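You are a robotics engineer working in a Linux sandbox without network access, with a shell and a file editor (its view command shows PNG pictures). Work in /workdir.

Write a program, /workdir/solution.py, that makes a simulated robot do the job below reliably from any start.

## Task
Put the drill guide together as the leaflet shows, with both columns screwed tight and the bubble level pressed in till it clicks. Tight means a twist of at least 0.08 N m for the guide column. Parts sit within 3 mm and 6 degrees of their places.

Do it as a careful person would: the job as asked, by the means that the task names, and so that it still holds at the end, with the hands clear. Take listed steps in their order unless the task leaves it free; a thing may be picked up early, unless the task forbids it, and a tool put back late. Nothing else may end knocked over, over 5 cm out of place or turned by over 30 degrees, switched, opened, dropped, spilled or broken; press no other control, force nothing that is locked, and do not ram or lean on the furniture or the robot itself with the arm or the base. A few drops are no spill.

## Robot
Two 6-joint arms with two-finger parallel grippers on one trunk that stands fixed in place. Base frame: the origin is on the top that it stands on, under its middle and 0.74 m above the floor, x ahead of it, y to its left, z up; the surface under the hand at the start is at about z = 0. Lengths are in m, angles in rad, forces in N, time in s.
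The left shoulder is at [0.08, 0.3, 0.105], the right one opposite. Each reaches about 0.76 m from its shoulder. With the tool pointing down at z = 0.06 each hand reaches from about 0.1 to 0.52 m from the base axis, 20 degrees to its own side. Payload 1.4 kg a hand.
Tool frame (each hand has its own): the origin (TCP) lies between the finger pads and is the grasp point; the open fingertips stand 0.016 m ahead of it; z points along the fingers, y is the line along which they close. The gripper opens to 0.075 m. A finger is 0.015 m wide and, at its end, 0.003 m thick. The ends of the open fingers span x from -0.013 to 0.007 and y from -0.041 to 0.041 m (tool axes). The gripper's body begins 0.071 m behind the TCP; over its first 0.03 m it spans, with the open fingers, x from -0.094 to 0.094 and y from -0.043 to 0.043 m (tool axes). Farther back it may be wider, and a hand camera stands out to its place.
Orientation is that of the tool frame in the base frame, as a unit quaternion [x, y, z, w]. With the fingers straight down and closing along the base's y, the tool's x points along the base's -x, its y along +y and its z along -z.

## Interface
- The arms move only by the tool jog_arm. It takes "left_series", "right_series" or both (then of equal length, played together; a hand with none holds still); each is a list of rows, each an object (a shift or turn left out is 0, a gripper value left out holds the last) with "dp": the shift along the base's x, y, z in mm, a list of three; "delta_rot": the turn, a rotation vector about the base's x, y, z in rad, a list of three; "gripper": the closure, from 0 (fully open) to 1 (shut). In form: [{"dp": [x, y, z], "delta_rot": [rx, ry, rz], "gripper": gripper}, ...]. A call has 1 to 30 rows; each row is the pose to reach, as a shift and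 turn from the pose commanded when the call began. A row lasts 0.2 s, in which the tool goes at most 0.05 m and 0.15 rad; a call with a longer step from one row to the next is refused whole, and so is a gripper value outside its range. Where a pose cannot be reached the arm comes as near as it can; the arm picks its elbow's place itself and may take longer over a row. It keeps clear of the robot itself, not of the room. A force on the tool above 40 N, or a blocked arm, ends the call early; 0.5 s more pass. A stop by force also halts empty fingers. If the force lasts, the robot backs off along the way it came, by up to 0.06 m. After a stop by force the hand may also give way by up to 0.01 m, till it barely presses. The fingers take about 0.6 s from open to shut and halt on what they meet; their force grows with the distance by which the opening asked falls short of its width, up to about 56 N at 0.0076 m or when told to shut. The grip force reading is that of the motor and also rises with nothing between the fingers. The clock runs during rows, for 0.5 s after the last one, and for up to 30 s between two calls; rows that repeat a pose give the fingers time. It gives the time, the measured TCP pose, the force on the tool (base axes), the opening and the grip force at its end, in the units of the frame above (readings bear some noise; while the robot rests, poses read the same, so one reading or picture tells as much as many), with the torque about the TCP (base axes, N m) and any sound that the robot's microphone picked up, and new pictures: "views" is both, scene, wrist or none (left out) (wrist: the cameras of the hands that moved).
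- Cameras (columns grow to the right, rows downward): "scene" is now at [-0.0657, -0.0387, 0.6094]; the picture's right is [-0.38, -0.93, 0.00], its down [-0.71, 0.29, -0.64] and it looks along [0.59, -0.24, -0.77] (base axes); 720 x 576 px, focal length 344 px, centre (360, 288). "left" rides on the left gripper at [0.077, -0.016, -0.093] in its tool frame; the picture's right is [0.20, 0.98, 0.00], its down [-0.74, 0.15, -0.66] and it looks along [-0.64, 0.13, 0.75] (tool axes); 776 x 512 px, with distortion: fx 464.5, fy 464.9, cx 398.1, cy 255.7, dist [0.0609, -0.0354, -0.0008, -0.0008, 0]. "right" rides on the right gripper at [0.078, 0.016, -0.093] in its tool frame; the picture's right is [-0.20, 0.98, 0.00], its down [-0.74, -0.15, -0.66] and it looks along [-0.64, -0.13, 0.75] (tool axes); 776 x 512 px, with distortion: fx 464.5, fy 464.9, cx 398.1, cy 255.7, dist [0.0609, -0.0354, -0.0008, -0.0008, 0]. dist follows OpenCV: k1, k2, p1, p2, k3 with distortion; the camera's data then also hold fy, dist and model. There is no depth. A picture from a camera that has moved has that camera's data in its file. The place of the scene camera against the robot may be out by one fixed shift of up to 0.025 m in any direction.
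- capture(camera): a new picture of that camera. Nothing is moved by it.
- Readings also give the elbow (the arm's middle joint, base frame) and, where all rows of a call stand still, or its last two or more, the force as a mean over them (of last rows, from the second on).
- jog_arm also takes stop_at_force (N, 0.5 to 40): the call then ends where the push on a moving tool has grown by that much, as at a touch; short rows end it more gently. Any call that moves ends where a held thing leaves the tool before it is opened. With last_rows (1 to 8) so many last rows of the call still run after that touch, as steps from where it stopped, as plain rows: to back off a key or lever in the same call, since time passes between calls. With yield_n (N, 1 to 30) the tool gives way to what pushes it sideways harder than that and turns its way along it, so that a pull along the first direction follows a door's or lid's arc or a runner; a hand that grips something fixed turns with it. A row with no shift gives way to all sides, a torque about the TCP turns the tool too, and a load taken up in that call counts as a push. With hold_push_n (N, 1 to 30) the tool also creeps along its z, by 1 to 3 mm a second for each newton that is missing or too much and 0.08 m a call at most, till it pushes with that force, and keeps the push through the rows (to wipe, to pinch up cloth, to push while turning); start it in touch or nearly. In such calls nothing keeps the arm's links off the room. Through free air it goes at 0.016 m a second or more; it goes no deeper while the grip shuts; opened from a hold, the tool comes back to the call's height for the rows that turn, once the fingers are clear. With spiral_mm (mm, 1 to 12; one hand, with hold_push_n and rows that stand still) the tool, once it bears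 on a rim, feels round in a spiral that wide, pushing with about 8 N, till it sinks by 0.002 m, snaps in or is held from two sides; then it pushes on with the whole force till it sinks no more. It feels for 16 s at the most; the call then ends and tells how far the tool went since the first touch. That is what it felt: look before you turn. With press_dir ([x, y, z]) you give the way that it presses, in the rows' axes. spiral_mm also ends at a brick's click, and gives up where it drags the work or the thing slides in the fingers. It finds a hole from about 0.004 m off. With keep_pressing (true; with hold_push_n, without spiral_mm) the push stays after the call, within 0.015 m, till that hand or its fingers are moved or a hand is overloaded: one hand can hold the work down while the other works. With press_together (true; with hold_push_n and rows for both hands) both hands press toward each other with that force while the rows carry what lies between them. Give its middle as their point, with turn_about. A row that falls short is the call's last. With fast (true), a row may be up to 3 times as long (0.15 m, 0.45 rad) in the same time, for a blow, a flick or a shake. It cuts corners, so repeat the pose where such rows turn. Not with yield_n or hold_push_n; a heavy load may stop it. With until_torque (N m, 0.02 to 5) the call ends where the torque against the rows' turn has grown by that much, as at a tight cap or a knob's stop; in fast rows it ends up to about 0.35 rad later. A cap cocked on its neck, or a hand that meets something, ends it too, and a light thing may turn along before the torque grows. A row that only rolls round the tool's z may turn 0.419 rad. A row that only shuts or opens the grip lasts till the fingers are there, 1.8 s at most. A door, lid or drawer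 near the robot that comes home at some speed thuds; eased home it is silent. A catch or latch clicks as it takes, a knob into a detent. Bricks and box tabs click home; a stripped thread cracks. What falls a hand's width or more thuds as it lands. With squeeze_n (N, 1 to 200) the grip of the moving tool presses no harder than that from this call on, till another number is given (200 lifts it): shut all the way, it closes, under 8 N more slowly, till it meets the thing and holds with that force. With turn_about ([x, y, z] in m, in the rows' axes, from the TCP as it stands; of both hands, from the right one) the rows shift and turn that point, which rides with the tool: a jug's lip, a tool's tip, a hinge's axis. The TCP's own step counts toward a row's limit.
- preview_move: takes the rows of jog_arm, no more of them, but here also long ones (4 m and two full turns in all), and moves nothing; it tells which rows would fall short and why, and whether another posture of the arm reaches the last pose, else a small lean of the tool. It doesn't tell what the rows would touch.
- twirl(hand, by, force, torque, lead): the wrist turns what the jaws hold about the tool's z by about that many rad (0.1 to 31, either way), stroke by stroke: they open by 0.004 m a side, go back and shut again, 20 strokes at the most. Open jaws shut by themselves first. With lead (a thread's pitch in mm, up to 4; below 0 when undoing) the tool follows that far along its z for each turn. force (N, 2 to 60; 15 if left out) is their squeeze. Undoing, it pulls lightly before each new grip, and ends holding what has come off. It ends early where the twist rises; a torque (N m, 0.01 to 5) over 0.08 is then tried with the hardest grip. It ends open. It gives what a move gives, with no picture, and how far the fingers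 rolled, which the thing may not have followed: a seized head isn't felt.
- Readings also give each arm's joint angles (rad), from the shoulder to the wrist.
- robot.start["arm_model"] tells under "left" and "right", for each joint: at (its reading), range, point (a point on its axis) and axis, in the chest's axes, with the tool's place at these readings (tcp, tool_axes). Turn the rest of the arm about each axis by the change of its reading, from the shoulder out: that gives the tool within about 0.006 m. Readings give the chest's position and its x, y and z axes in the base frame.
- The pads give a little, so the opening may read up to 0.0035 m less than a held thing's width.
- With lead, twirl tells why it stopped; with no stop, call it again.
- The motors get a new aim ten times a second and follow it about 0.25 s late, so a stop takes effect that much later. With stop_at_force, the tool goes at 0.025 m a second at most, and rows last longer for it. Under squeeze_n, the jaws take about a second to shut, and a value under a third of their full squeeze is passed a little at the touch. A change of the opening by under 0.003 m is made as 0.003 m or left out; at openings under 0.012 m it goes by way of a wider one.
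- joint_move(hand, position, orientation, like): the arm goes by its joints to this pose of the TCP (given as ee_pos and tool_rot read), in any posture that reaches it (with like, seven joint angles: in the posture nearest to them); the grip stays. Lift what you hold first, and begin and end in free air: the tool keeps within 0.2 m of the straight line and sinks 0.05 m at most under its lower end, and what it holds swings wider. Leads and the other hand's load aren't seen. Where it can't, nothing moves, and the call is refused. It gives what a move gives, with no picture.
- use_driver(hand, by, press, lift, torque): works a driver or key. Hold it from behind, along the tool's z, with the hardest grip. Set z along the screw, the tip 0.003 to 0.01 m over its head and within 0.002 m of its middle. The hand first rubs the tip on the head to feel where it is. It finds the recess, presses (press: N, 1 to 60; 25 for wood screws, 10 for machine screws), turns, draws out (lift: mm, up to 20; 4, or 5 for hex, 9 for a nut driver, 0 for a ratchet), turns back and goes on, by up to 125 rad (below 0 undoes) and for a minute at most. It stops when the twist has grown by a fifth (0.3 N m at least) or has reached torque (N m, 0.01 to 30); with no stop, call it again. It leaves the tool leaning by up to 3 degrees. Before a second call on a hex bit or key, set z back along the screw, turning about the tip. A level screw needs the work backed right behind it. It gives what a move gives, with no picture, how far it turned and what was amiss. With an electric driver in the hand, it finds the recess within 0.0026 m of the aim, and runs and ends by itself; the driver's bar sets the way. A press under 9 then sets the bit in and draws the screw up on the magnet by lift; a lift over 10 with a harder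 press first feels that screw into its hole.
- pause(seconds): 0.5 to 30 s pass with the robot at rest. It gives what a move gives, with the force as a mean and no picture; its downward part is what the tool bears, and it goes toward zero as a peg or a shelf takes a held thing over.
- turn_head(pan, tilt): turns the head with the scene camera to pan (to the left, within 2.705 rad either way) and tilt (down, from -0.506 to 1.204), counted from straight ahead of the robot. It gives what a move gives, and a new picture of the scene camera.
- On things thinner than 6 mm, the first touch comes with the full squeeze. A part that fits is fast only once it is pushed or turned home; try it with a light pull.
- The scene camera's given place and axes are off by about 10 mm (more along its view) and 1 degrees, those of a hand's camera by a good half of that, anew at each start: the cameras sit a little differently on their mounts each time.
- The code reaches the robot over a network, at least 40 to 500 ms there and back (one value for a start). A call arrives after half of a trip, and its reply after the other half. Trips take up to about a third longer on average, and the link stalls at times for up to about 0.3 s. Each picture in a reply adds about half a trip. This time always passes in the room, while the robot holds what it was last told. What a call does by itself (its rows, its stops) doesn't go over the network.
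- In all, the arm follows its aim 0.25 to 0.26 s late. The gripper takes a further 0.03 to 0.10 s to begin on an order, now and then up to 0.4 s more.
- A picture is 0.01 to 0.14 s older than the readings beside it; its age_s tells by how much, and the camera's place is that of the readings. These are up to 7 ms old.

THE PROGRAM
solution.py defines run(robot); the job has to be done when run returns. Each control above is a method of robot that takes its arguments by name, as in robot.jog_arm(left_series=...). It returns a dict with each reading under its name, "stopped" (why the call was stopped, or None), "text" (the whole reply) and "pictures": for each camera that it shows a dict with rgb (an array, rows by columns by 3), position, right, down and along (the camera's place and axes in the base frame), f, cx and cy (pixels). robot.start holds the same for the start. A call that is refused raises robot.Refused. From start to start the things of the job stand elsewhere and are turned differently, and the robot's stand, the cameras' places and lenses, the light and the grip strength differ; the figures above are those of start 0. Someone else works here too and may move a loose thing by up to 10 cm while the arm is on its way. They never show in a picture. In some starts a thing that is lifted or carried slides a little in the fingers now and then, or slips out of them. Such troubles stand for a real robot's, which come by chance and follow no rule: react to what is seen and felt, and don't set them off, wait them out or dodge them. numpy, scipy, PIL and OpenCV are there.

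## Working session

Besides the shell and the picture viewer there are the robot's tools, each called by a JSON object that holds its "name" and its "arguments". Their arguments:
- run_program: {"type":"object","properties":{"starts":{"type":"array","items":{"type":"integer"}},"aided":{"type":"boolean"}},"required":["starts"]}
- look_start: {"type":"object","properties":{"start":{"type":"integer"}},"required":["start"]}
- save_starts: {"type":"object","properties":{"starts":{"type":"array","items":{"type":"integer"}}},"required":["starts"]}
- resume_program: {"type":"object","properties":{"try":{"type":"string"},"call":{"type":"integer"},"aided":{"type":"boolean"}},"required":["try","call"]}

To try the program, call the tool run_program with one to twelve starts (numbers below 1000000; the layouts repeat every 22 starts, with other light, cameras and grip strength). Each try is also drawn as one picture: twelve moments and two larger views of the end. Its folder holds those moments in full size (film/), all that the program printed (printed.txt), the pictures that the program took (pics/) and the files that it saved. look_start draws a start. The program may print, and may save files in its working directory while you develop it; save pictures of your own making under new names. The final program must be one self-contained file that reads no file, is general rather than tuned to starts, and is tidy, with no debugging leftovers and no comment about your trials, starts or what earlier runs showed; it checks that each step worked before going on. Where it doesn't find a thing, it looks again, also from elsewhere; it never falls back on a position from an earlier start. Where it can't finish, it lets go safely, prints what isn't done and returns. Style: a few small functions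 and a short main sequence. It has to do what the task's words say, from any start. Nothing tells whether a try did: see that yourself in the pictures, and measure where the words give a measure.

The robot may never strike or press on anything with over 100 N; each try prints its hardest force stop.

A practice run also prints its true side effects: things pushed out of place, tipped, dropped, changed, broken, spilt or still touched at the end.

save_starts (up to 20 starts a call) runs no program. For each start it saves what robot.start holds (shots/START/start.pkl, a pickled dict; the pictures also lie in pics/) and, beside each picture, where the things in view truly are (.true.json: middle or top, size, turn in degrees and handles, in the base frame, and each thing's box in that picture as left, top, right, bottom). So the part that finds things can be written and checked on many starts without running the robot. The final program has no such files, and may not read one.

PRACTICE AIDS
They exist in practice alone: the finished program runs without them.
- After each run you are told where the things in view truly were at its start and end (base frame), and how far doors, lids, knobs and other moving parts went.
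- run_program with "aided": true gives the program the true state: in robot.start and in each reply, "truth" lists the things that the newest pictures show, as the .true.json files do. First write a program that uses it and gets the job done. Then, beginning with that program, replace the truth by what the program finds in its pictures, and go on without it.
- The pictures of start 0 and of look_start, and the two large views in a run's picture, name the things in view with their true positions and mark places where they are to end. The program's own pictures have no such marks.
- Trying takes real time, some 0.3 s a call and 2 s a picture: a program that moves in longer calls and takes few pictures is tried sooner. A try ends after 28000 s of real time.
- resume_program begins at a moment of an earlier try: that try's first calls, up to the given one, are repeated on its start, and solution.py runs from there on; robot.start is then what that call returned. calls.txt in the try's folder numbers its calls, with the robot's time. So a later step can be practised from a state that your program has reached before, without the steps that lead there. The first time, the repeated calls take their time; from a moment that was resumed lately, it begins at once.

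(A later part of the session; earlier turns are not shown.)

```bash
cd /workdir; cat src/a_geom.py src/b_shapes.py src/c_kit.py
```

```text
"""Puts the drill guide together with the right arm, guided by its hand camera.

Each picture is matched with a model of the kit, edge by edge. That gives the true pose of the
hand, of the parts and of the part in the fingers, so every move is aimed by what is seen.
"""
from collections import namedtuple
from contextlib import suppress

import cv2
import numpy as np
from scipy.ndimage import gaussian_filter1d
from scipy.spatial import ConvexHull
from scipy.spatial.transform import Rotation

MM = 0.001
DEG = np.pi / 180
UP = np.array([0.0, 0.0, 1.0])


class Trouble(Exception):
    """A step cannot be finished."""


# ---------------------------------------------------------------- poses

def rotation(vector):
    return cv2.Rodrigues(np.asarray(vector, float))[0]


def rotvec(matrix):
    return Rotation.from_matrix(matrix).as_rotvec()


def pose(place=(0, 0, 0), turn=np.eye(3)):
    result = np.eye(4)
    result[:3, :3], result[:3, 3] = turn, place
    return result


def upright(x, y, z, yaw=0.0):
    return pose((x, y, z), rotation(yaw * UP))


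def inverse(frame):
    return pose(-frame[:3, :3].T @ frame[:3, 3], frame[:3, :3].T)


def carry(frame, points):
    return np.asarray(points) @ frame[:3, :3].T + frame[:3, 3]


def unit(vectors):
    return vectors / (np.linalg.norm(vectors, axis=-1, keepdims=True) + 1e-12)


def heading(frame):
    return np.arctan2(frame[1, 0], frame[0, 0])


def first(option):
    return option[0]


def change(start, end):
    """The shift and the turn that lead from one pose to another."""
    return np.r_[end[:3, 3] - start[:3, 3], rotvec(end[:3, :3] @ start[:3, :3].T)]


def changed(frame, step):
    return pose(frame[:3, 3] + step[:3], rotation(step[3:]) @ frame[:3, :3])


def between(start, end, share):
    return changed(start, share * change(start, end))


def apart(start, end):
    """The distance and the angle between two poses."""
    cosine = (np.trace(end[:3, :3] @ start[:3, :3].T) - 1) / 2
    return np.linalg.norm(end[:3, 3] - start[:3, 3]), np.arccos(np.clip(cosine, -1, 1))


def line(start, end, stride):
    """Poses along the straight way, the end included."""
    distance, angle = apart(start, end)
    count = int(max(distance / stride, angle / min(0.12, 6 * stride))) + 1
    return [between(start, end, k / count) for k in range(1, count + 1)]


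def aim(azimuth, lean):
    """Tool axes: fingers down, leaned towards the azimuth, closing level and across it."""
    return rotation(azimuth * UP) @ rotation((0, -lean, 0)) @ np.diag([-1.0, 1.0, -1.0])


def lying(direction):
    """The axes of a rod that lies with its top in that direction and its x downward."""
    return rotation(direction * UP) @ rotation((0, np.pi / 2, 0))


# ---------------------------------------------------------------- shapes

# How the colour changes from inside a part to outside it; zero allows any change.
DARK, PALE, ANY = (0.58, 0.58, 0.58), (-0.58, -0.58, -0.58), (0.0, 0.0, 0.0)
TEAL, ORANGE, YELLOW, GREEN = (0.85, -0.35, -0.35), (-0.6, 0.55, 0.55), (-0.4, -0.3, 0.9), (0.8, -0.6, 0.0)


def edge_rows(points, along, outward, tint, comb=0.0):
    """Edge samples, one per row: point, tangent, outward direction, tint, coil pitch."""
    columns = [np.broadcast_to(c, points.shape) for c in (points, along, outward, tint)]
    return np.hstack(columns + [np.full((len(points), 1), comb)])


class Solid:
    """A convex shape, given by the normals of its faces and its extent along them."""

    def __init__(self, faces, extent):
        self.faces, self.extent = faces, extent

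    def hides(self, eye, points, margin):
        """Whether the shape, grown by the margin, lies between the eye and each point."""
        room = self.extent + margin - self.faces @ eye
        rate = (points - eye) @ self.faces.T
        cross = room / np.where(np.abs(rate) < 1e-9, 1e-9, rate)
        enter = np.where(rate < -1e-9, cross, 0).max(1)
        return enter < np.where(rate < -1e-9, 1, cross).min(1)


class Block(Solid):
    """An upright prism with rounded corners, given in mm; a rod if it is all corner. Its two bevels may differ."""

    def __init__(self, radius, low, high, tint, at=(0, 0), half=None, bevel=0.0, comb=0.0, gap=3.0):
        self.radius, self.low, self.high = radius * MM, low * MM, high * MM
        self.tint, self.bevels, self.comb, self.gap = tint, np.full(2, bevel) * MM, comb * MM, gap * MM
        self.at = np.array(at) * MM
        self.core = np.array(half or (radius, radius)) * MM - self.radius
        self.rim, self.out = self.trace()
        angles = np.arange(24) * np.pi / 12
        walls = np.c_[np.cos(angles), np.sin(angles)]
        super().__init__(np.r_[np.c_[walls, np.zeros(24)], [UP, -UP]],
                         np.r_[walls @ self.at + np.abs(walls) @ self.core + self.radius, self.high, -self.low])

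    def trace(self):
        """Points round the prism and their outward normals."""
        count = 4 * max(4, int(np.ceil(np.pi / 2 * self.radius / self.gap))) if self.radius else 0
        angles = (np.arange(count) + 0.5) * 2 * np.pi / max(count, 1)
        out = [np.c_[np.cos(angles), np.sin(angles)]]
        rim = [np.sign(out[0]) * self.core + self.radius * out[0]]
        for normal in np.r_[np.eye(2), -np.eye(2)]:
            span = np.abs(normal[::-1]) * self.core
            count = int(2 * span.max() / self.gap)
            steps = (np.arange(count)[:, None] + 0.5) * 2 / max(count, 1) - 1
            rim.append(normal * (self.core + self.radius) + steps * span)
            out.append(np.tile(normal, (count, 1)))
        return [np.pad(np.vstack(rows), ((0, 0), (0, 1))) for rows in ([r + self.at for r in rim], out)]

    def edges(self, eye):
        """The outline seen from the eye, and the creases of an unbevelled block."""
        rows = [self.sides(eye)]
        along = np.cross(UP, self.out)
        for height, sign, bevel in zip((self.low, self.high), (-1, 1), self.bevels):
            points = self.rim + height * UP
            front = ((eye - points) * self.out).sum(1)
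            above = sign * (eye[2] - height)
            flat = (np.abs(front) > abs(above))[:, None]
            points = points - bevel * np.where(flat, self.out, sign * UP)
            outward = unit(self.out + sign * UP)
            rows.append(edge_rows(points, along, outward, self.tint)[(front > 0) != (above > 0)])
            if above > 0 and not bevel:
                rows.append(edge_rows(points, along, outward, ANY)[front > 0])
        return np.vstack(rows)

    def sides(self, eye):
        count = max(2, int((self.high - self.low) / self.gap))
        heights = np.linspace(self.low + self.bevels[0] + MM, self.high - self.bevels[1] - MM, count)
        rows = []
        for sign in (1, -1):
            centre = self.at
            for _ in range(3):
                sight = eye[:2] - centre
                graze = np.arccos(min(0.99, self.radius / np.linalg.norm(sight)))
                angle = np.arctan2(sight[1], sight[0]) + sign * graze
                normal = np.array([np.cos(angle), np.sin(angle), 0.0])
                centre = self.at + np.sign(normal[:2]) * self.core
            foot = np.r_[centre, 0] + self.radius * normal
            rows.append(edge_rows(foot + heights[:, None] * UP, UP, normal, self.tint, self.comb))
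        return np.vstack(rows)

    def distance(self, points):
        level = np.linalg.norm(np.maximum(np.abs(points[:, :2] - self.at) - self.core, 0), axis=1) - self.radius
        upward = np.maximum(points[:, 2] - self.high, self.low - points[:, 2])
        return np.where((level > 0) & (upward > 0), np.hypot(level, upward), np.maximum(level, upward))


class Hole(Block):
    """The bevelled mouth of a bore in a top face."""

    def __init__(self, radius, height, at=(0, 0), bevel=0.8):
        super().__init__(radius, height - bevel, height, DARK, at, bevel=bevel, gap=2.0)

    def edges(self, eye):
        above = eye[2] - self.high
        front = ((eye - self.rim) * self.out).sum(1)
        points = self.rim + np.where((front > above)[:, None], self.high * UP + self.bevels[1] * self.out, self.low * UP)
        steep = above > 0.2 * np.linalg.norm(eye[:2] - self.at)
        return edge_rows(points, np.cross(UP, self.out), self.out, DARK)[:len(points) * steep]


class Body:
    """Something rigid, with its pose in its parent's frame. A stray part is one that has left its packing."""

    def __init__(self, name, parent=None, local=np.eye(4), blocks=(), holes=()):
        self.name, self.parent, self.local = name, parent, local.copy()
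        self.blocks, self.holes, self.stray = blocks, holes, False

    @property
    def size(self):
        """Its greatest radius and its height."""
        return max(block.radius + block.core.max() for block in self.blocks), max(block.high for block in self.blocks)

    @property
    def middle(self):
        return carry(self.world, self.size[1] / 2 * UP)

    @property
    def world(self):
        return self.parent.world @ self.local if self.parent else self.local

    def chain(self):
        return [self] + (self.parent.chain() if self.parent else [])

    def attach(self, parent, world=None):
        world = self.world if world is None else world
        self.parent, self.local = parent, inverse(parent.world) @ world if parent else world

    def edges(self, eye):
        """Edge samples in the body's frame that its own blocks leave in view."""
        rows = np.vstack([block.edges(eye) for block in self.blocks])
        for block in self.blocks:
            rows = rows[~block.hides(eye, rows[:, :3], -0.5 * MM - block.bevels.max() / 2)]
        return np.vstack([rows] + [hole.edges(eye) for hole in self.holes])

    def hides(self, eye, points, margin):
        into = inverse(self.world)
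        return np.any([block.hides(carry(into, eye), carry(into, points), margin) for block in self.blocks], axis=0)

    def distance(self, points):
        points = carry(inverse(self.world), points)
        return np.min([block.distance(points) for block in self.blocks], axis=0)

    def skin(self):
        """Points all over the body's walls, in its own frame."""
        return np.vstack([block.rim[::int(7 * MM / block.gap)] + height * UP for block in self.blocks
                          for height in np.linspace(block.low, block.high, 2 + int(100 * (block.high - block.low)))])


class Fingers(Body):
    """Both fingers, in the tool's frame."""

    # outer root, outer knee, outer tip, near and far corner of the pad's tip, far and near corner of its root
    CORNERS = MM * np.array([[6.1, 23.9, -51.5], [6.1, 7.5, -12.4], [5.9, 2.7, 15.6], [4.9, 0.1, 15.5],
                             [-7.6, -0.4, 13.1], [-57.6, 2.7, -43.1], [4.7, 2.7, -50.9]])
    ROOT = MM * np.array([[10, 0, -62], [10, 28, -62], [-70, 0, -62], [-50, 28, -62], [10, 28, -48]])
    width = 0.075

    def placed(self, points, side):
        return (points + (0, self.width / 2, 0)) * (1, side, 1)

    def hulls(self):
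        parts = self.CORNERS[1:5], np.r_[self.CORNERS[[0, 1, 3, 4, 5, 6]], self.ROOT]
        return [self.placed(part, side) for part in parts for side in (1, -1)]

    def adjust(self, width):
        self.width = width
        planes = [ConvexHull(hull).equations for hull in self.hulls()]
        self.blocks = [Solid(rows[:, :3], -rows[:, 3]) for rows in planes]

    def edges(self, eye):
        rows = []
        for side in (1, -1):
            corners = self.placed(self.CORNERS, side)
            lines = [(0, 1, 14), (1, 2, 6), (2, 3, 2)]
            if side * eye[1] < self.width / 2 - 4 * MM:
                lines += [(3, 4, 4), (4, 5, 16)]
            for first, last, count in lines:
                start, along = corners[first], corners[last] - corners[first]
                outward = unit(np.cross(along, start - eye))
                outward *= np.sign(outward @ (start - corners.mean(0)))
                points = start + np.linspace(0.12, 0.88, count)[:, None] * along
                rows.append(edge_rows(points, unit(along), outward, DARK))
        return np.vstack(rows)


# ---------------------------------------------------------------- the kit (mm)

BOARD_TOP, PLATE_TOP, STUD_TOP, LEAFLET_FOOT = 12, 30.1, 41.7, 140
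STUDS, PIN_HOLES, RECESS = ((48, 0), (-48, 0)), ((24, 36), (-24, 36)), (0, -34)
PEGS = (7.5, (-123, 2)), (7.5, (-188, 2)), (3.5, (-150, 65)), (3.5, (-225, 65))

SHAPES = {
    "board": ([Block(0, 1.4, BOARD_TOP, PALE, half=(250, 110), gap=6),
               Block(3.2, BOARD_TOP, 19.9, DARK, (-215, -62), (17, 17)),
               Block(3.2, BOARD_TOP, 25.7, DARK, (-140, -62), (38, 13))]
              + [Block(radius, BOARD_TOP, 26, DARK, at) for radius, at in PEGS], []),
    "base": ([Block(10.3, 14.4, PLATE_TOP, TEAL, half=(75, 50))]
             + [Block(4, PLATE_TOP, STUD_TOP, ANY, at, bevel=0.9) for at in STUDS],
             [Hole(9.4, PLATE_TOP, at, 0.5) for at in ((0, 0), RECESS)]
             + [Hole(6.25, PLATE_TOP, at, 0.5) for at in PIN_HOLES]),
    "bushing": ([Block(9, 0, 15, YELLOW, bevel=1.0, gap=2), Block(12.85, 15, 27.2, YELLOW, bevel=0.8, gap=2)],
                [Hole(4.5, 27.2, bevel=1.75)]),
    "pin": ([Block(5.9, 0, 42.2, DARK, bevel=1.15, gap=1.5)], []),
    "level": ([Block(8.9, 0, 15.4, YELLOW, bevel=0.9, gap=1.5), Block(6.9, 15.2, 15.4, GREEN, bevel=0.01, gap=1.5)], []),
    "column": ([Block(8, 0, 150.2, ANY, bevel=(0, 1.6), gap=2), Block(4.2, 0, 0.2, DARK, bevel=0.01, gap=1),
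                Block(6.4, 150, 150.2, ANY, bevel=0.01, gap=1)], []),
    "spring": ([Block(11.4, 0.6, 69.6, DARK, bevel=0.8, comb=5.5, gap=2)], []),
    "carriage": ([Block(12.6, 0.3, 24, ORANGE, half=(66, 19))], [Hole(8.4, 24, at, 1.3) for at in STUDS + ((0, 0),)]),
    "stand": ([Block(25.9, 0, 62, ANY)], []),
    "spindle": ([Block(4, 0, 62, ANY, bevel=2.0, gap=2), Block(8, 62, 91, ANY, bevel=0.8, gap=2),
                 Block(14, 91, 99, DARK, bevel=0.8, gap=2), Block(10.2, 95, 126.5, DARK, bevel=0.8, gap=6)], []),
}

# Where the parts are packed on the board: only the places to look at first.
PACKING = {"base": [(0, 30, 12)], "bushing": [(-215, -62, 12)], "pin": [(-117, -62, 12), (-163, -62, 12)],
           "level": [(140, -68, 12)], "column": [(-150, 65, 12), (-225, 65, 12)],
           "spring": [(-123, 2, 12), (-188, 2, 12)], "carriage": [(180, -12, 12)],
           "stand": [(200, 68, 12)], "spindle": [(200, 68, 16)]}


class Kit:
    """The board and all the parts."""

    def __init__(self):
        self.board = Body("board", None, np.eye(4), *SHAPES["board"])
        self.parts = {name: [Body(name, self.board, pose(np.array(at) * MM), *SHAPES[name]) for at in places]
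                      for name, places in PACKING.items()}
        self.base = self.parts["base"][0]
        self.bodies = [self.board] + [part for parts in self.parts.values() for part in parts]

    def floor(self, points):
        """The height of the table, the board or the base's plate under each point."""
        heights = np.zeros(len(points))
        for body in self.bodies[:2]:
            slab, local = body.blocks[0], carry(inverse(body.world), points) * (1, 1, 0)
            heights[slab.distance(local + slab.high * UP) < 1e-6] = body.world[2, 3] + slab.high
        return heights

    def tangled(self, part, frame):
        """Whether the part, in that pose, would reach into another body or another body into it."""
        skin, into = carry(frame, part.skin()), part.world @ inverse(frame)
        gaps = [np.r_[body.distance(skin), part.distance(carry(into @ body.world, body.skin()))].min()
                for body in self.bodies if body is not part]
        return min(gaps) < -2.5 * MM

    def clearance(self, tools, spheres, ignore=()):
        """For each tool pose, the gap from the spheres to the table, the leaflet's side and the bodies."""
        tools = np.array(tools)
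        points = (spheres[:, :3] @ tools[:, :3, :3].transpose(0, 2, 1) + tools[:, None, :3, 3]).reshape(-1, 3)
        _, y, z = carry(inverse(self.board.world), points).T
        gaps = [z, LEAFLET_FOOT * MM + 0.36 * z - y] + [b.distance(points) for b in self.bodies if b not in ignore]
        return (np.min(gaps, axis=0).reshape(len(tools), -1) - spheres[:, 3]).min(1)
```

```bash
cd /workdir; cat src/d_vision.py src/e_arm.py
```

```text
# ---------------------------------------------------------------- seeing

WIDE, FINE = (24, 16), (10, 7, 4, 3, 2)


def sample(image, pixels):
    pixels = pixels.astype(np.float32)
    return cv2.remap(image, pixels[..., 0], pixels[..., 1], cv2.INTER_LINEAR, borderMode=cv2.BORDER_REPLICATE)


def doubt(tilt, yaw, across, height):
    """How far a pose may be off in its parent's axes, given in degrees and mm."""
    return np.array([across * MM, across * MM, height * MM, tilt * DEG, tilt * DEG, yaw * DEG]) + 1e-7


class View:
    """An undistorted picture of the hand camera, and the fitting of bodies to it."""

    def __init__(self, picture, camera, fingers):
        self.camera, self.fingers = camera, fingers
        self.focal = np.array([picture["f"], picture.get("fy", picture["f"])])
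        self.centre = np.array([picture["cx"], picture["cy"]])
        lens = np.array([[self.focal[0], 0, self.centre[0]], [0, self.focal[1], self.centre[1]], [0, 0, 1]])
        bend = np.array(picture.get("dist", np.zeros(5)))
        rgb = cv2.undistort(picture["rgb"], lens, bend)
        self.rgb = cv2.GaussianBlur(rgb.astype(np.float32), (0, 0), 0.7)
        self.frame = (cv2.undistort(np.full(rgb.shape[:2], 255, np.uint8), lens, bend) == 255).astype(np.uint8)
        self.frame = cv2.erode(self.frame, np.ones((9, 9)), borderValue=0)
        self.frame[-50:] = 0
        self.clear = self.frame * (1 - self.finger_mask())
        self.support = {}

    def project(self, points):
        return np.clip(points[..., :2] / np.maximum(points[..., 2:], MM) * self.focal + self.centre, -5000, 5000)

    def finger_mask(self):
        mask = np.zeros_like(self.frame)
        for hull in self.fingers.hulls():
            pixels = self.project(carry(inverse(self.camera.local), hull))
            cv2.fillConvexPoly(mask, cv2.convexHull(np.int32(np.round(pixels))), 1)
        return cv2.dilate(mask, np.ones((7, 7)))

    def outline(self, body, others):
        """The body's edge samples that are in sight."""
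        eye = self.camera.world[:3, 3]
        rows = body.edges(carry(inverse(body.world), eye))
        if not len(rows):
            return rows
        points = carry(inverse(self.camera.world) @ body.world, rows[:, :3])
        between_fingers = self.fingers.parent in body.chain() and body.name in ("fingers", "column")
        free = sample(self.frame if between_fingers else self.clear, self.project(points)[None])[0]
        rows = rows[(points[:, 2] > 0.02) & (free > 0)]
        for other in others + [self.fingers] * between_fingers:
            if other is not body and len(rows):
                margin = -0.7 * MM if other.name in ("board", "base") else 0.7 * MM
                rows = rows[~other.hides(eye, carry(body.world, rows[:, :3]), margin)]
        return rows

    def pixels(self, body, rows):
        """Where edge samples lie in the picture, their outward normals, and pixels per metre along them."""
        to_camera = inverse(self.camera.world) @ body.world
        pixels, ahead, outside = (self.project(carry(to_camera, rows[:, :3] + 1e-4 * step))
                                  for step in (0, rows[:, 3:6], rows[:, 6:9]))
        normals = unit((ahead - pixels)[:, ::-1] * (1, -1))
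        normals *= np.where(((outside - pixels) * normals).sum(1) < 0, -1, 1)[:, None]
        return pixels, normals, np.linalg.norm(ahead - pixels, axis=1) * 1e4

    def match(self, body, rows, reach):
        """The nearest fitting edge across each sample: its pixel, the normal and a weight."""
        pixels, normals, scale = self.pixels(body, rows)
        steps = np.arange(-reach - 2, reach + 2.1, 0.5)
        line = pixels[:, None] + normals[:, None] * steps[None, :, None]
        along = normals[:, None, ::-1] * (1, -1)
        if rows[:, 12].any():
            pitch = (rows[:, 12] * scale)[:, None, None]
            profile = np.min([sample(self.rgb, line + k * pitch * along) for k in np.linspace(-0.5, 0.5, 9)], axis=0)
        else:
            profile = np.mean([sample(self.rgb, line + k * along) for k in (-1.5, 0, 1.5)], axis=0)
        rise, steps = profile[:, 2:] - profile[:, :-2], steps[1:-1]
        tinted = np.maximum(np.einsum("ijk,ik->ij", rise, rows[:, 9:12]), 0)
        gleam = gaussian_filter1d(rise.mean(2, keepdims=True), 5, axis=1, mode="nearest")
        slope = np.where(rows[:, 9:12].any(1)[:, None], tinted, 1.5 * np.linalg.norm(rise - gleam, axis=2))
        peaks = (slope[:, 1:-1] >= slope[:, :-2]) & (slope[:, 1:-1] > slope[:, 2:])
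        best = (slope[:, 1:-1] * peaks * np.exp(-0.5 * (steps[1:-1] / reach) ** 2)).argmax(1) + 1
        index = np.arange(len(rows))
        before, top, after = (slope[index, best + k] for k in (-1, 0, 1))
        offset = steps[best] + np.clip(0.25 * (before - after) / np.minimum(before - 2 * top + after, -1e-6), -1, 1)
        contrast = top * peaks[index, best - 1] / (profile[index, best + 1].mean(1) + 20)
        return pixels + normals * offset[:, None], normals, np.clip((contrast - 0.02) / 0.08, 0, 1)

    def misfit(self, body, rows, found, normals, movers):
        """Each sample's distance from its edge in pixels, and how it changes as the movers move."""
        points = carry(body.world, rows[:, :3])
        seen = carry(inverse(self.camera.world), points)
        error = ((self.project(seen) - found) * normals).sum(1)
        pull = normals * self.focal / seen[:, 2:]
        pull = np.c_[pull, -(pull * seen[:, :2]).sum(1) / seen[:, 2]] @ self.camera.world[:3, :3].T
        rates = np.zeros((len(rows), 6 * len(movers)))
        for k, mover in enumerate(movers):
            sign = (mover in body.chain()) - (mover in self.camera.chain())
            if sign:
                axes = mover.world[:3, :3] @ mover.local[:3, :3].T
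                rates[:, 6 * k:6 * k + 6] = sign * np.c_[pull @ axes, np.cross(points - mover.world[:3, 3], pull) @ axes]
        return error, rates

    def fit(self, bodies, doubts, reaches, others, also=()):
        """Moves the doubted bodies so that the edges of the bodies lie on those of this picture and any further ones."""
        movers, views = list(doubts), (self, *also)
        start = [mover.local for mover in movers]
        prior = np.concatenate([doubts[mover] for mover in movers]) ** -2
        shift = np.zeros(len(prior))
        for reach in reaches:
            outlines = [(view, body, view.outline(body, others)) for view in views for body in bodies]
            matches = [(view, body, rows, *view.match(body, rows, reach)) for view, body, rows in outlines if len(rows)]
            spread = max(0.6, reach / 4)
            for _ in range(4):
                stiffness, push = np.diag(prior), prior * shift
                for view, body, rows, found, normals, weight in matches:
                    error, rates = view.misfit(body, rows, found, normals, movers)
                    weight = weight / (spread ** 2 + error ** 2) / (1 + (error / spread / 3) ** 2) / 3
                    stiffness = stiffness + rates.T @ (rates * weight[:, None])
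                    push = push + rates.T @ (error * weight)
                shift = shift - np.linalg.solve(stiffness, push)
                for mover, local, step in zip(movers, start, shift.reshape(-1, 6)):
                    mover.local = changed(local, step)
        for view, body, _ in outlines:
            view.support[body] = 0, 0.0
        for view, body, rows, found, normals, weight in matches:
            hits = (np.abs(view.misfit(body, rows, found, normals, [])[0]) < 1.2) & (weight > 0.1)
            view.support[body] = len(rows), hits.mean()

    def tally(self, bodies):
        """How many of the bodies' samples were in sight in the last fit, and the share that lay on edges."""
        counts, shares = np.array([self.support.get(body, (0, 0.0)) for body in bodies]).T
        return counts.sum(), counts @ shares / max(counts.sum(), 1)

    def shows(self, bodies, share, count=15):
        return (np.array(self.tally(bodies)) >= (count, share)).all()

    def merit(self, bodies):
        count, share = self.tally(bodies)
        return count * (share - 0.7)

    def refit(self, bodies, mover, wide, shifts, others, count, share=0.62):
        """Fits afresh with the mover shifted in each way, and keeps a fit that the picture bears out clearly better."""
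        old = best = self.merit(bodies) + 0.1 * self.tally(bodies)[0], mover.local, dict(self.support)
        for shift in shifts:
            mover.local = pose(shift) @ old[1]
            self.fit(bodies, {mover: wide}, WIDE + FINE, others)
            if self.merit(bodies) > best[0] and self.shows(bodies, share, count):
                best = self.merit(bodies), mover.local, dict(self.support)
        _, mover.local, self.support = best
        return best is not old

    def keep(self, known):
        """Makes the view stay true when the hand moves on, and blanks out the known parts and the edges of board and base."""
        self.camera, mask = Body("camera", None, self.camera.world), np.zeros_like(self.clear)
        for body in known:
            for block in body.blocks * (body.name not in ("board", "base")):
                corners = np.r_[block.rim + block.low * UP, block.rim + block.high * UP]
                corners = carry(inverse(self.camera.world) @ body.world, corners)
                if corners[:, 2].min() > 0.02:
                    cv2.fillConvexPoly(mask, cv2.convexHull(np.int32(self.project(corners))), 1)
            rows = self.outline(body, known)
            pixels, normals, scale = self.pixels(body, rows)
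            for pixel, along in zip(pixels, normals[:, ::-1] * (1, -1) * scale[:, None] * body.blocks[0].gap / 2):
                cv2.line(mask, *(np.int32(pixel + side * along) for side in (1, -1)), 1)
        self.clear = self.clear * (1 - cv2.dilate(mask, np.ones((5, 5))))

    def scan(self, body, stances, spots, step):
        """The body in each stance on the spots where its outline parts the colours well, with scores, best first."""
        shade = cv2.GaussianBlur(np.log(self.rgb + 12), (0, 0), 1.5)
        eye, to_camera = self.camera.world[:3, 3], inverse(self.camera.world)
        spots = spots[(np.abs(self.project(carry(to_camera, spots)) - self.centre) < 1.2 * self.centre).all(1)]
        tiles, found = np.round(spots[:, :2] / 0.04), []
        for tile in np.unique(tiles, axis=0):
            near = spots[(tiles == tile).all(1)]
            for stance in stances:
                rows = body.edges(carry(inverse(stance), eye - near.mean(0)))
                rows = rows[rows[:, 9:12].any(1) | (body.name in ("column", "spindle"))]
                rows = rows[::max(1, len(rows) // 50)]
                points, along = carry(stance, rows[:, :3]), rows[:, 3:6] @ stance[:3, :3].T
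                across = unit(np.cross(along, points + near.mean(0) - eye))
                across *= np.sign((across * (rows[:, 6:9] @ stance[:3, :3].T)).sum(1))[:, None]
                inside, outside = (self.project(carry(to_camera, points + side * step * across + near[:, None]))
                                   for side in (-0.8, 0.8))
                seen = np.prod([sample(self.clear, at) for at in (inside, outside, (inside + outside) / 2)], axis=0)
                contrast = sample(shade, outside) - sample(shade, inside)
                gain = np.where(rows[:, 9:12].any(1), (contrast * rows[:, 9:12]).sum(2), 2.5 * contrast.std(2) + 0.4 * np.abs(contrast.mean(2)))
                score = (np.clip(gain / 0.35, -0.5, 1) * seen).sum(1) / (0.6 * seen.sum(1) + 0.4 * len(rows))
                found.append((score.max(), pose(near[score.argmax()]) @ stance))
        return sorted(found, key=first, reverse=True)


# ---------------------------------------------------------------- the arm

JOINTS = [0, 1, 3, 4, 5, 6]
FULL_OPENING = 0.075
CAMERA_BODY = np.array([86, 16, -102]) * MM


# Slices through a finger (mm): tool z, x of its far edge, thickness.
FINGER_SLICES = ((14, -7, 3), (10, -10, 3.5), (5, -15, 4.5), (0, -19, 5.5), (-6, -25, 6.5), (-12, -30, 7.5),
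                 (-20, -37, 11), (-30, -46, 15), (-40, -58, 19), (-52, -94, 24))


def hand_spheres(opening):
    """Spheres that cover the hand, one per row: centre in the tool's frame, radius."""
    rows = [(x, side * (opening / MM + thick) / 2, z, thick / 2) for z, far, thick in FINGER_SLICES for side in (1, -1)
            for x in np.linspace(6 - thick / 2, far + thick / 2, int((6 - far) / max(thick / 2, 4)) + 1)]
    rails = [(x, y, -83, 12) for x in np.linspace(-82, 0, 8) for y in np.linspace(-33, 33, 7)]
    wrist = [(-44, 0, z, 33) for z in range(-110, -200, -20)] + [(-44, 0, -220, 50)]
    camera = [(x, 12, x / 6 - 118, 9) for x in range(-10, 70, 12)] + [(86, 16, -102, 24)]
    return np.array(rows + rails + wrist + camera) * MM


class Linkage:
    """The right arm's joints, and how the true pose of the tool differs from the read one."""

    def __init__(self, start):
        model, chest = start["arm_model"]["right"], np.array(start["chest position"])
        self.zero, self.limits = np.array(model["at"])[JOINTS], np.array(model["range"])[JOINTS]
        self.points, self.axes = np.array(model["point"])[JOINTS] + chest, unit(np.array(model["axis"])[JOINTS])
        self.tool = pose(model["tcp"] + chest, Rotation.from_matrix(np.array(model["tool_axes"]).T).as_matrix())
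        self.offsets, self.rest, self.learnt_at = np.zeros(6), np.zeros(6), np.zeros(6)
        self.weight, self.evidence = np.diag(np.r_[[3 * DEG] * 6, 0.03, 0.03, 0.01] ** -2), np.zeros(9)

    def forward(self, angles):
        """The tool's pose, a point on each joint's axis, and how the tool shifts and turns with each joint."""
        link, points, axes = np.eye(4), [], []
        for point, axis, angle in zip(self.points, self.axes, angles - self.zero):
            points.append(carry(link, point))
            axes.append(link[:3, :3] @ axis)
            turn = rotation(axis * angle)
            link = link @ pose(point - turn @ point, turn)
        tool = link @ self.tool
        return tool, points, np.c_[np.cross(axes, tool[:3, 3] - points), axes].T

    def error(self, angles):
        return self.forward(angles)[2] @ self.offsets + self.rest

    def learn(self, angles, error, sure):
        """Takes in a seen error; a sure one also tells of the offset in each joint and in the map."""
        rates = self.forward(angles)[2]
        if sure:
            effects = np.c_[rates, np.eye(6, 3)]
            news = min(1, np.abs(angles - self.learnt_at).max() / 0.3 + 0.05)
            weighted = news * effects.T / doubt(0.6, 0.6, 2, 2) ** 2
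            self.weight, self.evidence = self.weight + weighted @ effects, self.evidence + weighted @ error
            self.offsets, self.learnt_at = np.linalg.solve(self.weight, self.evidence)[:6], angles
        self.rest = error - rates @ self.offsets

    def solve(self, goal, angles):
        """Joint angles for a true pose and their least distance from a limit, below zero if out of reach."""
        for _ in range(40):
            tool, points, rates = self.forward(angles)
            miss = change(changed(tool, rates @ self.offsets + self.rest), goal)
            if np.abs(miss).max() < 1e-4:
                upper_arm = np.linspace(points[1], points[2], 20)
                room = np.linalg.norm(upper_arm - carry(tool, CAMERA_BODY), axis=1).min() - 0.04
                return angles, min(*(angles - self.limits[:, 0]), *(self.limits[:, 1] - angles), 6 * room)
            step = np.linalg.solve(rates.T @ rates + 1e-5 * np.eye(6), rates.T @ miss)
            angles = angles + step * min(1, 0.4 / np.abs(step).max())
            angles[5] = (angles[5] + np.pi) % (2 * np.pi) - np.pi
        return angles, -1.0


class Arm:
    """Moves the right hand. `tool` is its true pose: the reading, corrected by what the pictures showed."""

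    def __init__(self, robot):
        self.robot, self.linkage, self.clicks = robot, Linkage(robot.start), 0
        self.tool = Body("tool")
        self.fingers = Fingers("fingers", self.tool)
        self.take(robot.start)
        picture = robot.start["pictures"]["right"]
        axes = Rotation.from_matrix(np.array([picture["right"], picture["down"], picture["along"]]).T)
        self.camera = Body("camera", self.tool, inverse(self.read) @ pose(picture["position"], axes.as_matrix()))

    def take(self, reply):
        self.reply = reply
        self.read = pose(reply["right_ee_pos"], Rotation.from_quat(reply["right_tool_rot"]).as_matrix())
        self.angles = np.array(reply["right_joint angles"])[JOINTS]
        self.clicks += "snap" in reply.get("text", "")
        self.fingers.adjust(reply["right_width"])
        self.tool.local = changed(self.read, self.linkage.error(self.angles))

    def learn(self, sure):
        self.linkage.learn(self.angles, change(self.read, self.tool.local), sure)

    def picture(self):
        return View(self.robot.capture(camera="right")["pictures"]["right"], self.camera, self.fingers)

    def jog(self, rows, **options):
        try:
            self.take(self.robot.jog_arm(right_series=rows, **options))
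        except self.robot.Refused as refusal:
            raise Trouble(f"a move was refused ({refusal})") from refusal
        return not self.reply["stopped"]

    def swing(self, goal, share):
        """The pose that the tool passes when all joints turn evenly towards the goal."""
        angles = self.linkage.solve(goal, self.angles)[0]
        return self.linkage.forward(self.angles + share * (angles - self.angles))[0]

    def follow(self, goals):
        """How the true poses will read, and how near the joints come to a limit: below zero if out of reach."""
        angles, least, readings = self.angles, np.inf, []
        for goal in goals:
            angles, margin = self.linkage.solve(goal, angles)
            readings.append(changed(goal, -self.linkage.error(angles)))
            least = min(least, margin)
            if least < 0:
                break
        return readings, least

    def leeway(self, goals):
        return self.follow(goals)[1]

    @staticmethod
    def rows(start, readings):
        steps = [change(start, reading) for reading in readings]
        return [{"dp": list(step[:3] / MM), "delta_rot": list(step[3:])} for step in steps]

    def clears_body(self, goals):
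        """Whether the robot would take these true poses without meeting itself."""
        rows = self.rows(self.read, self.follow(goals)[0])
        return "robot's body" not in self.robot.preview_move(right_series=rows)["text"]

    def move(self, *goals, stride=0.025, **options):
        """Takes the tool through true poses; tells whether nothing stopped it."""
        poses = [self.tool.world]
        for goal in goals:
            poses += line(poses[-1], goal, stride)
        readings, leeway = self.follow(poses[1:])
        if leeway < 0:
            raise Trouble("a pose is out of reach")
        readings.insert(0, self.read)
        for first in range(0, len(readings) - 1, 29):
            rows = self.rows(readings[first], readings[first + 1:first + 30])
            if not self.jog(rows + rows[-1:], **options):
                return False
        return True

    def shift(self, vector, **options):
        return self.move(pose(vector) @ self.tool.world, **options)

    def open(self, width):
        self.jog([{"gripper": float(np.clip(1 - width / FULL_OPENING, 0, 1))}] * 2)

    def grip(self, force):
        self.jog([{"gripper": 1.0}] * 4, squeeze_n=force)
```

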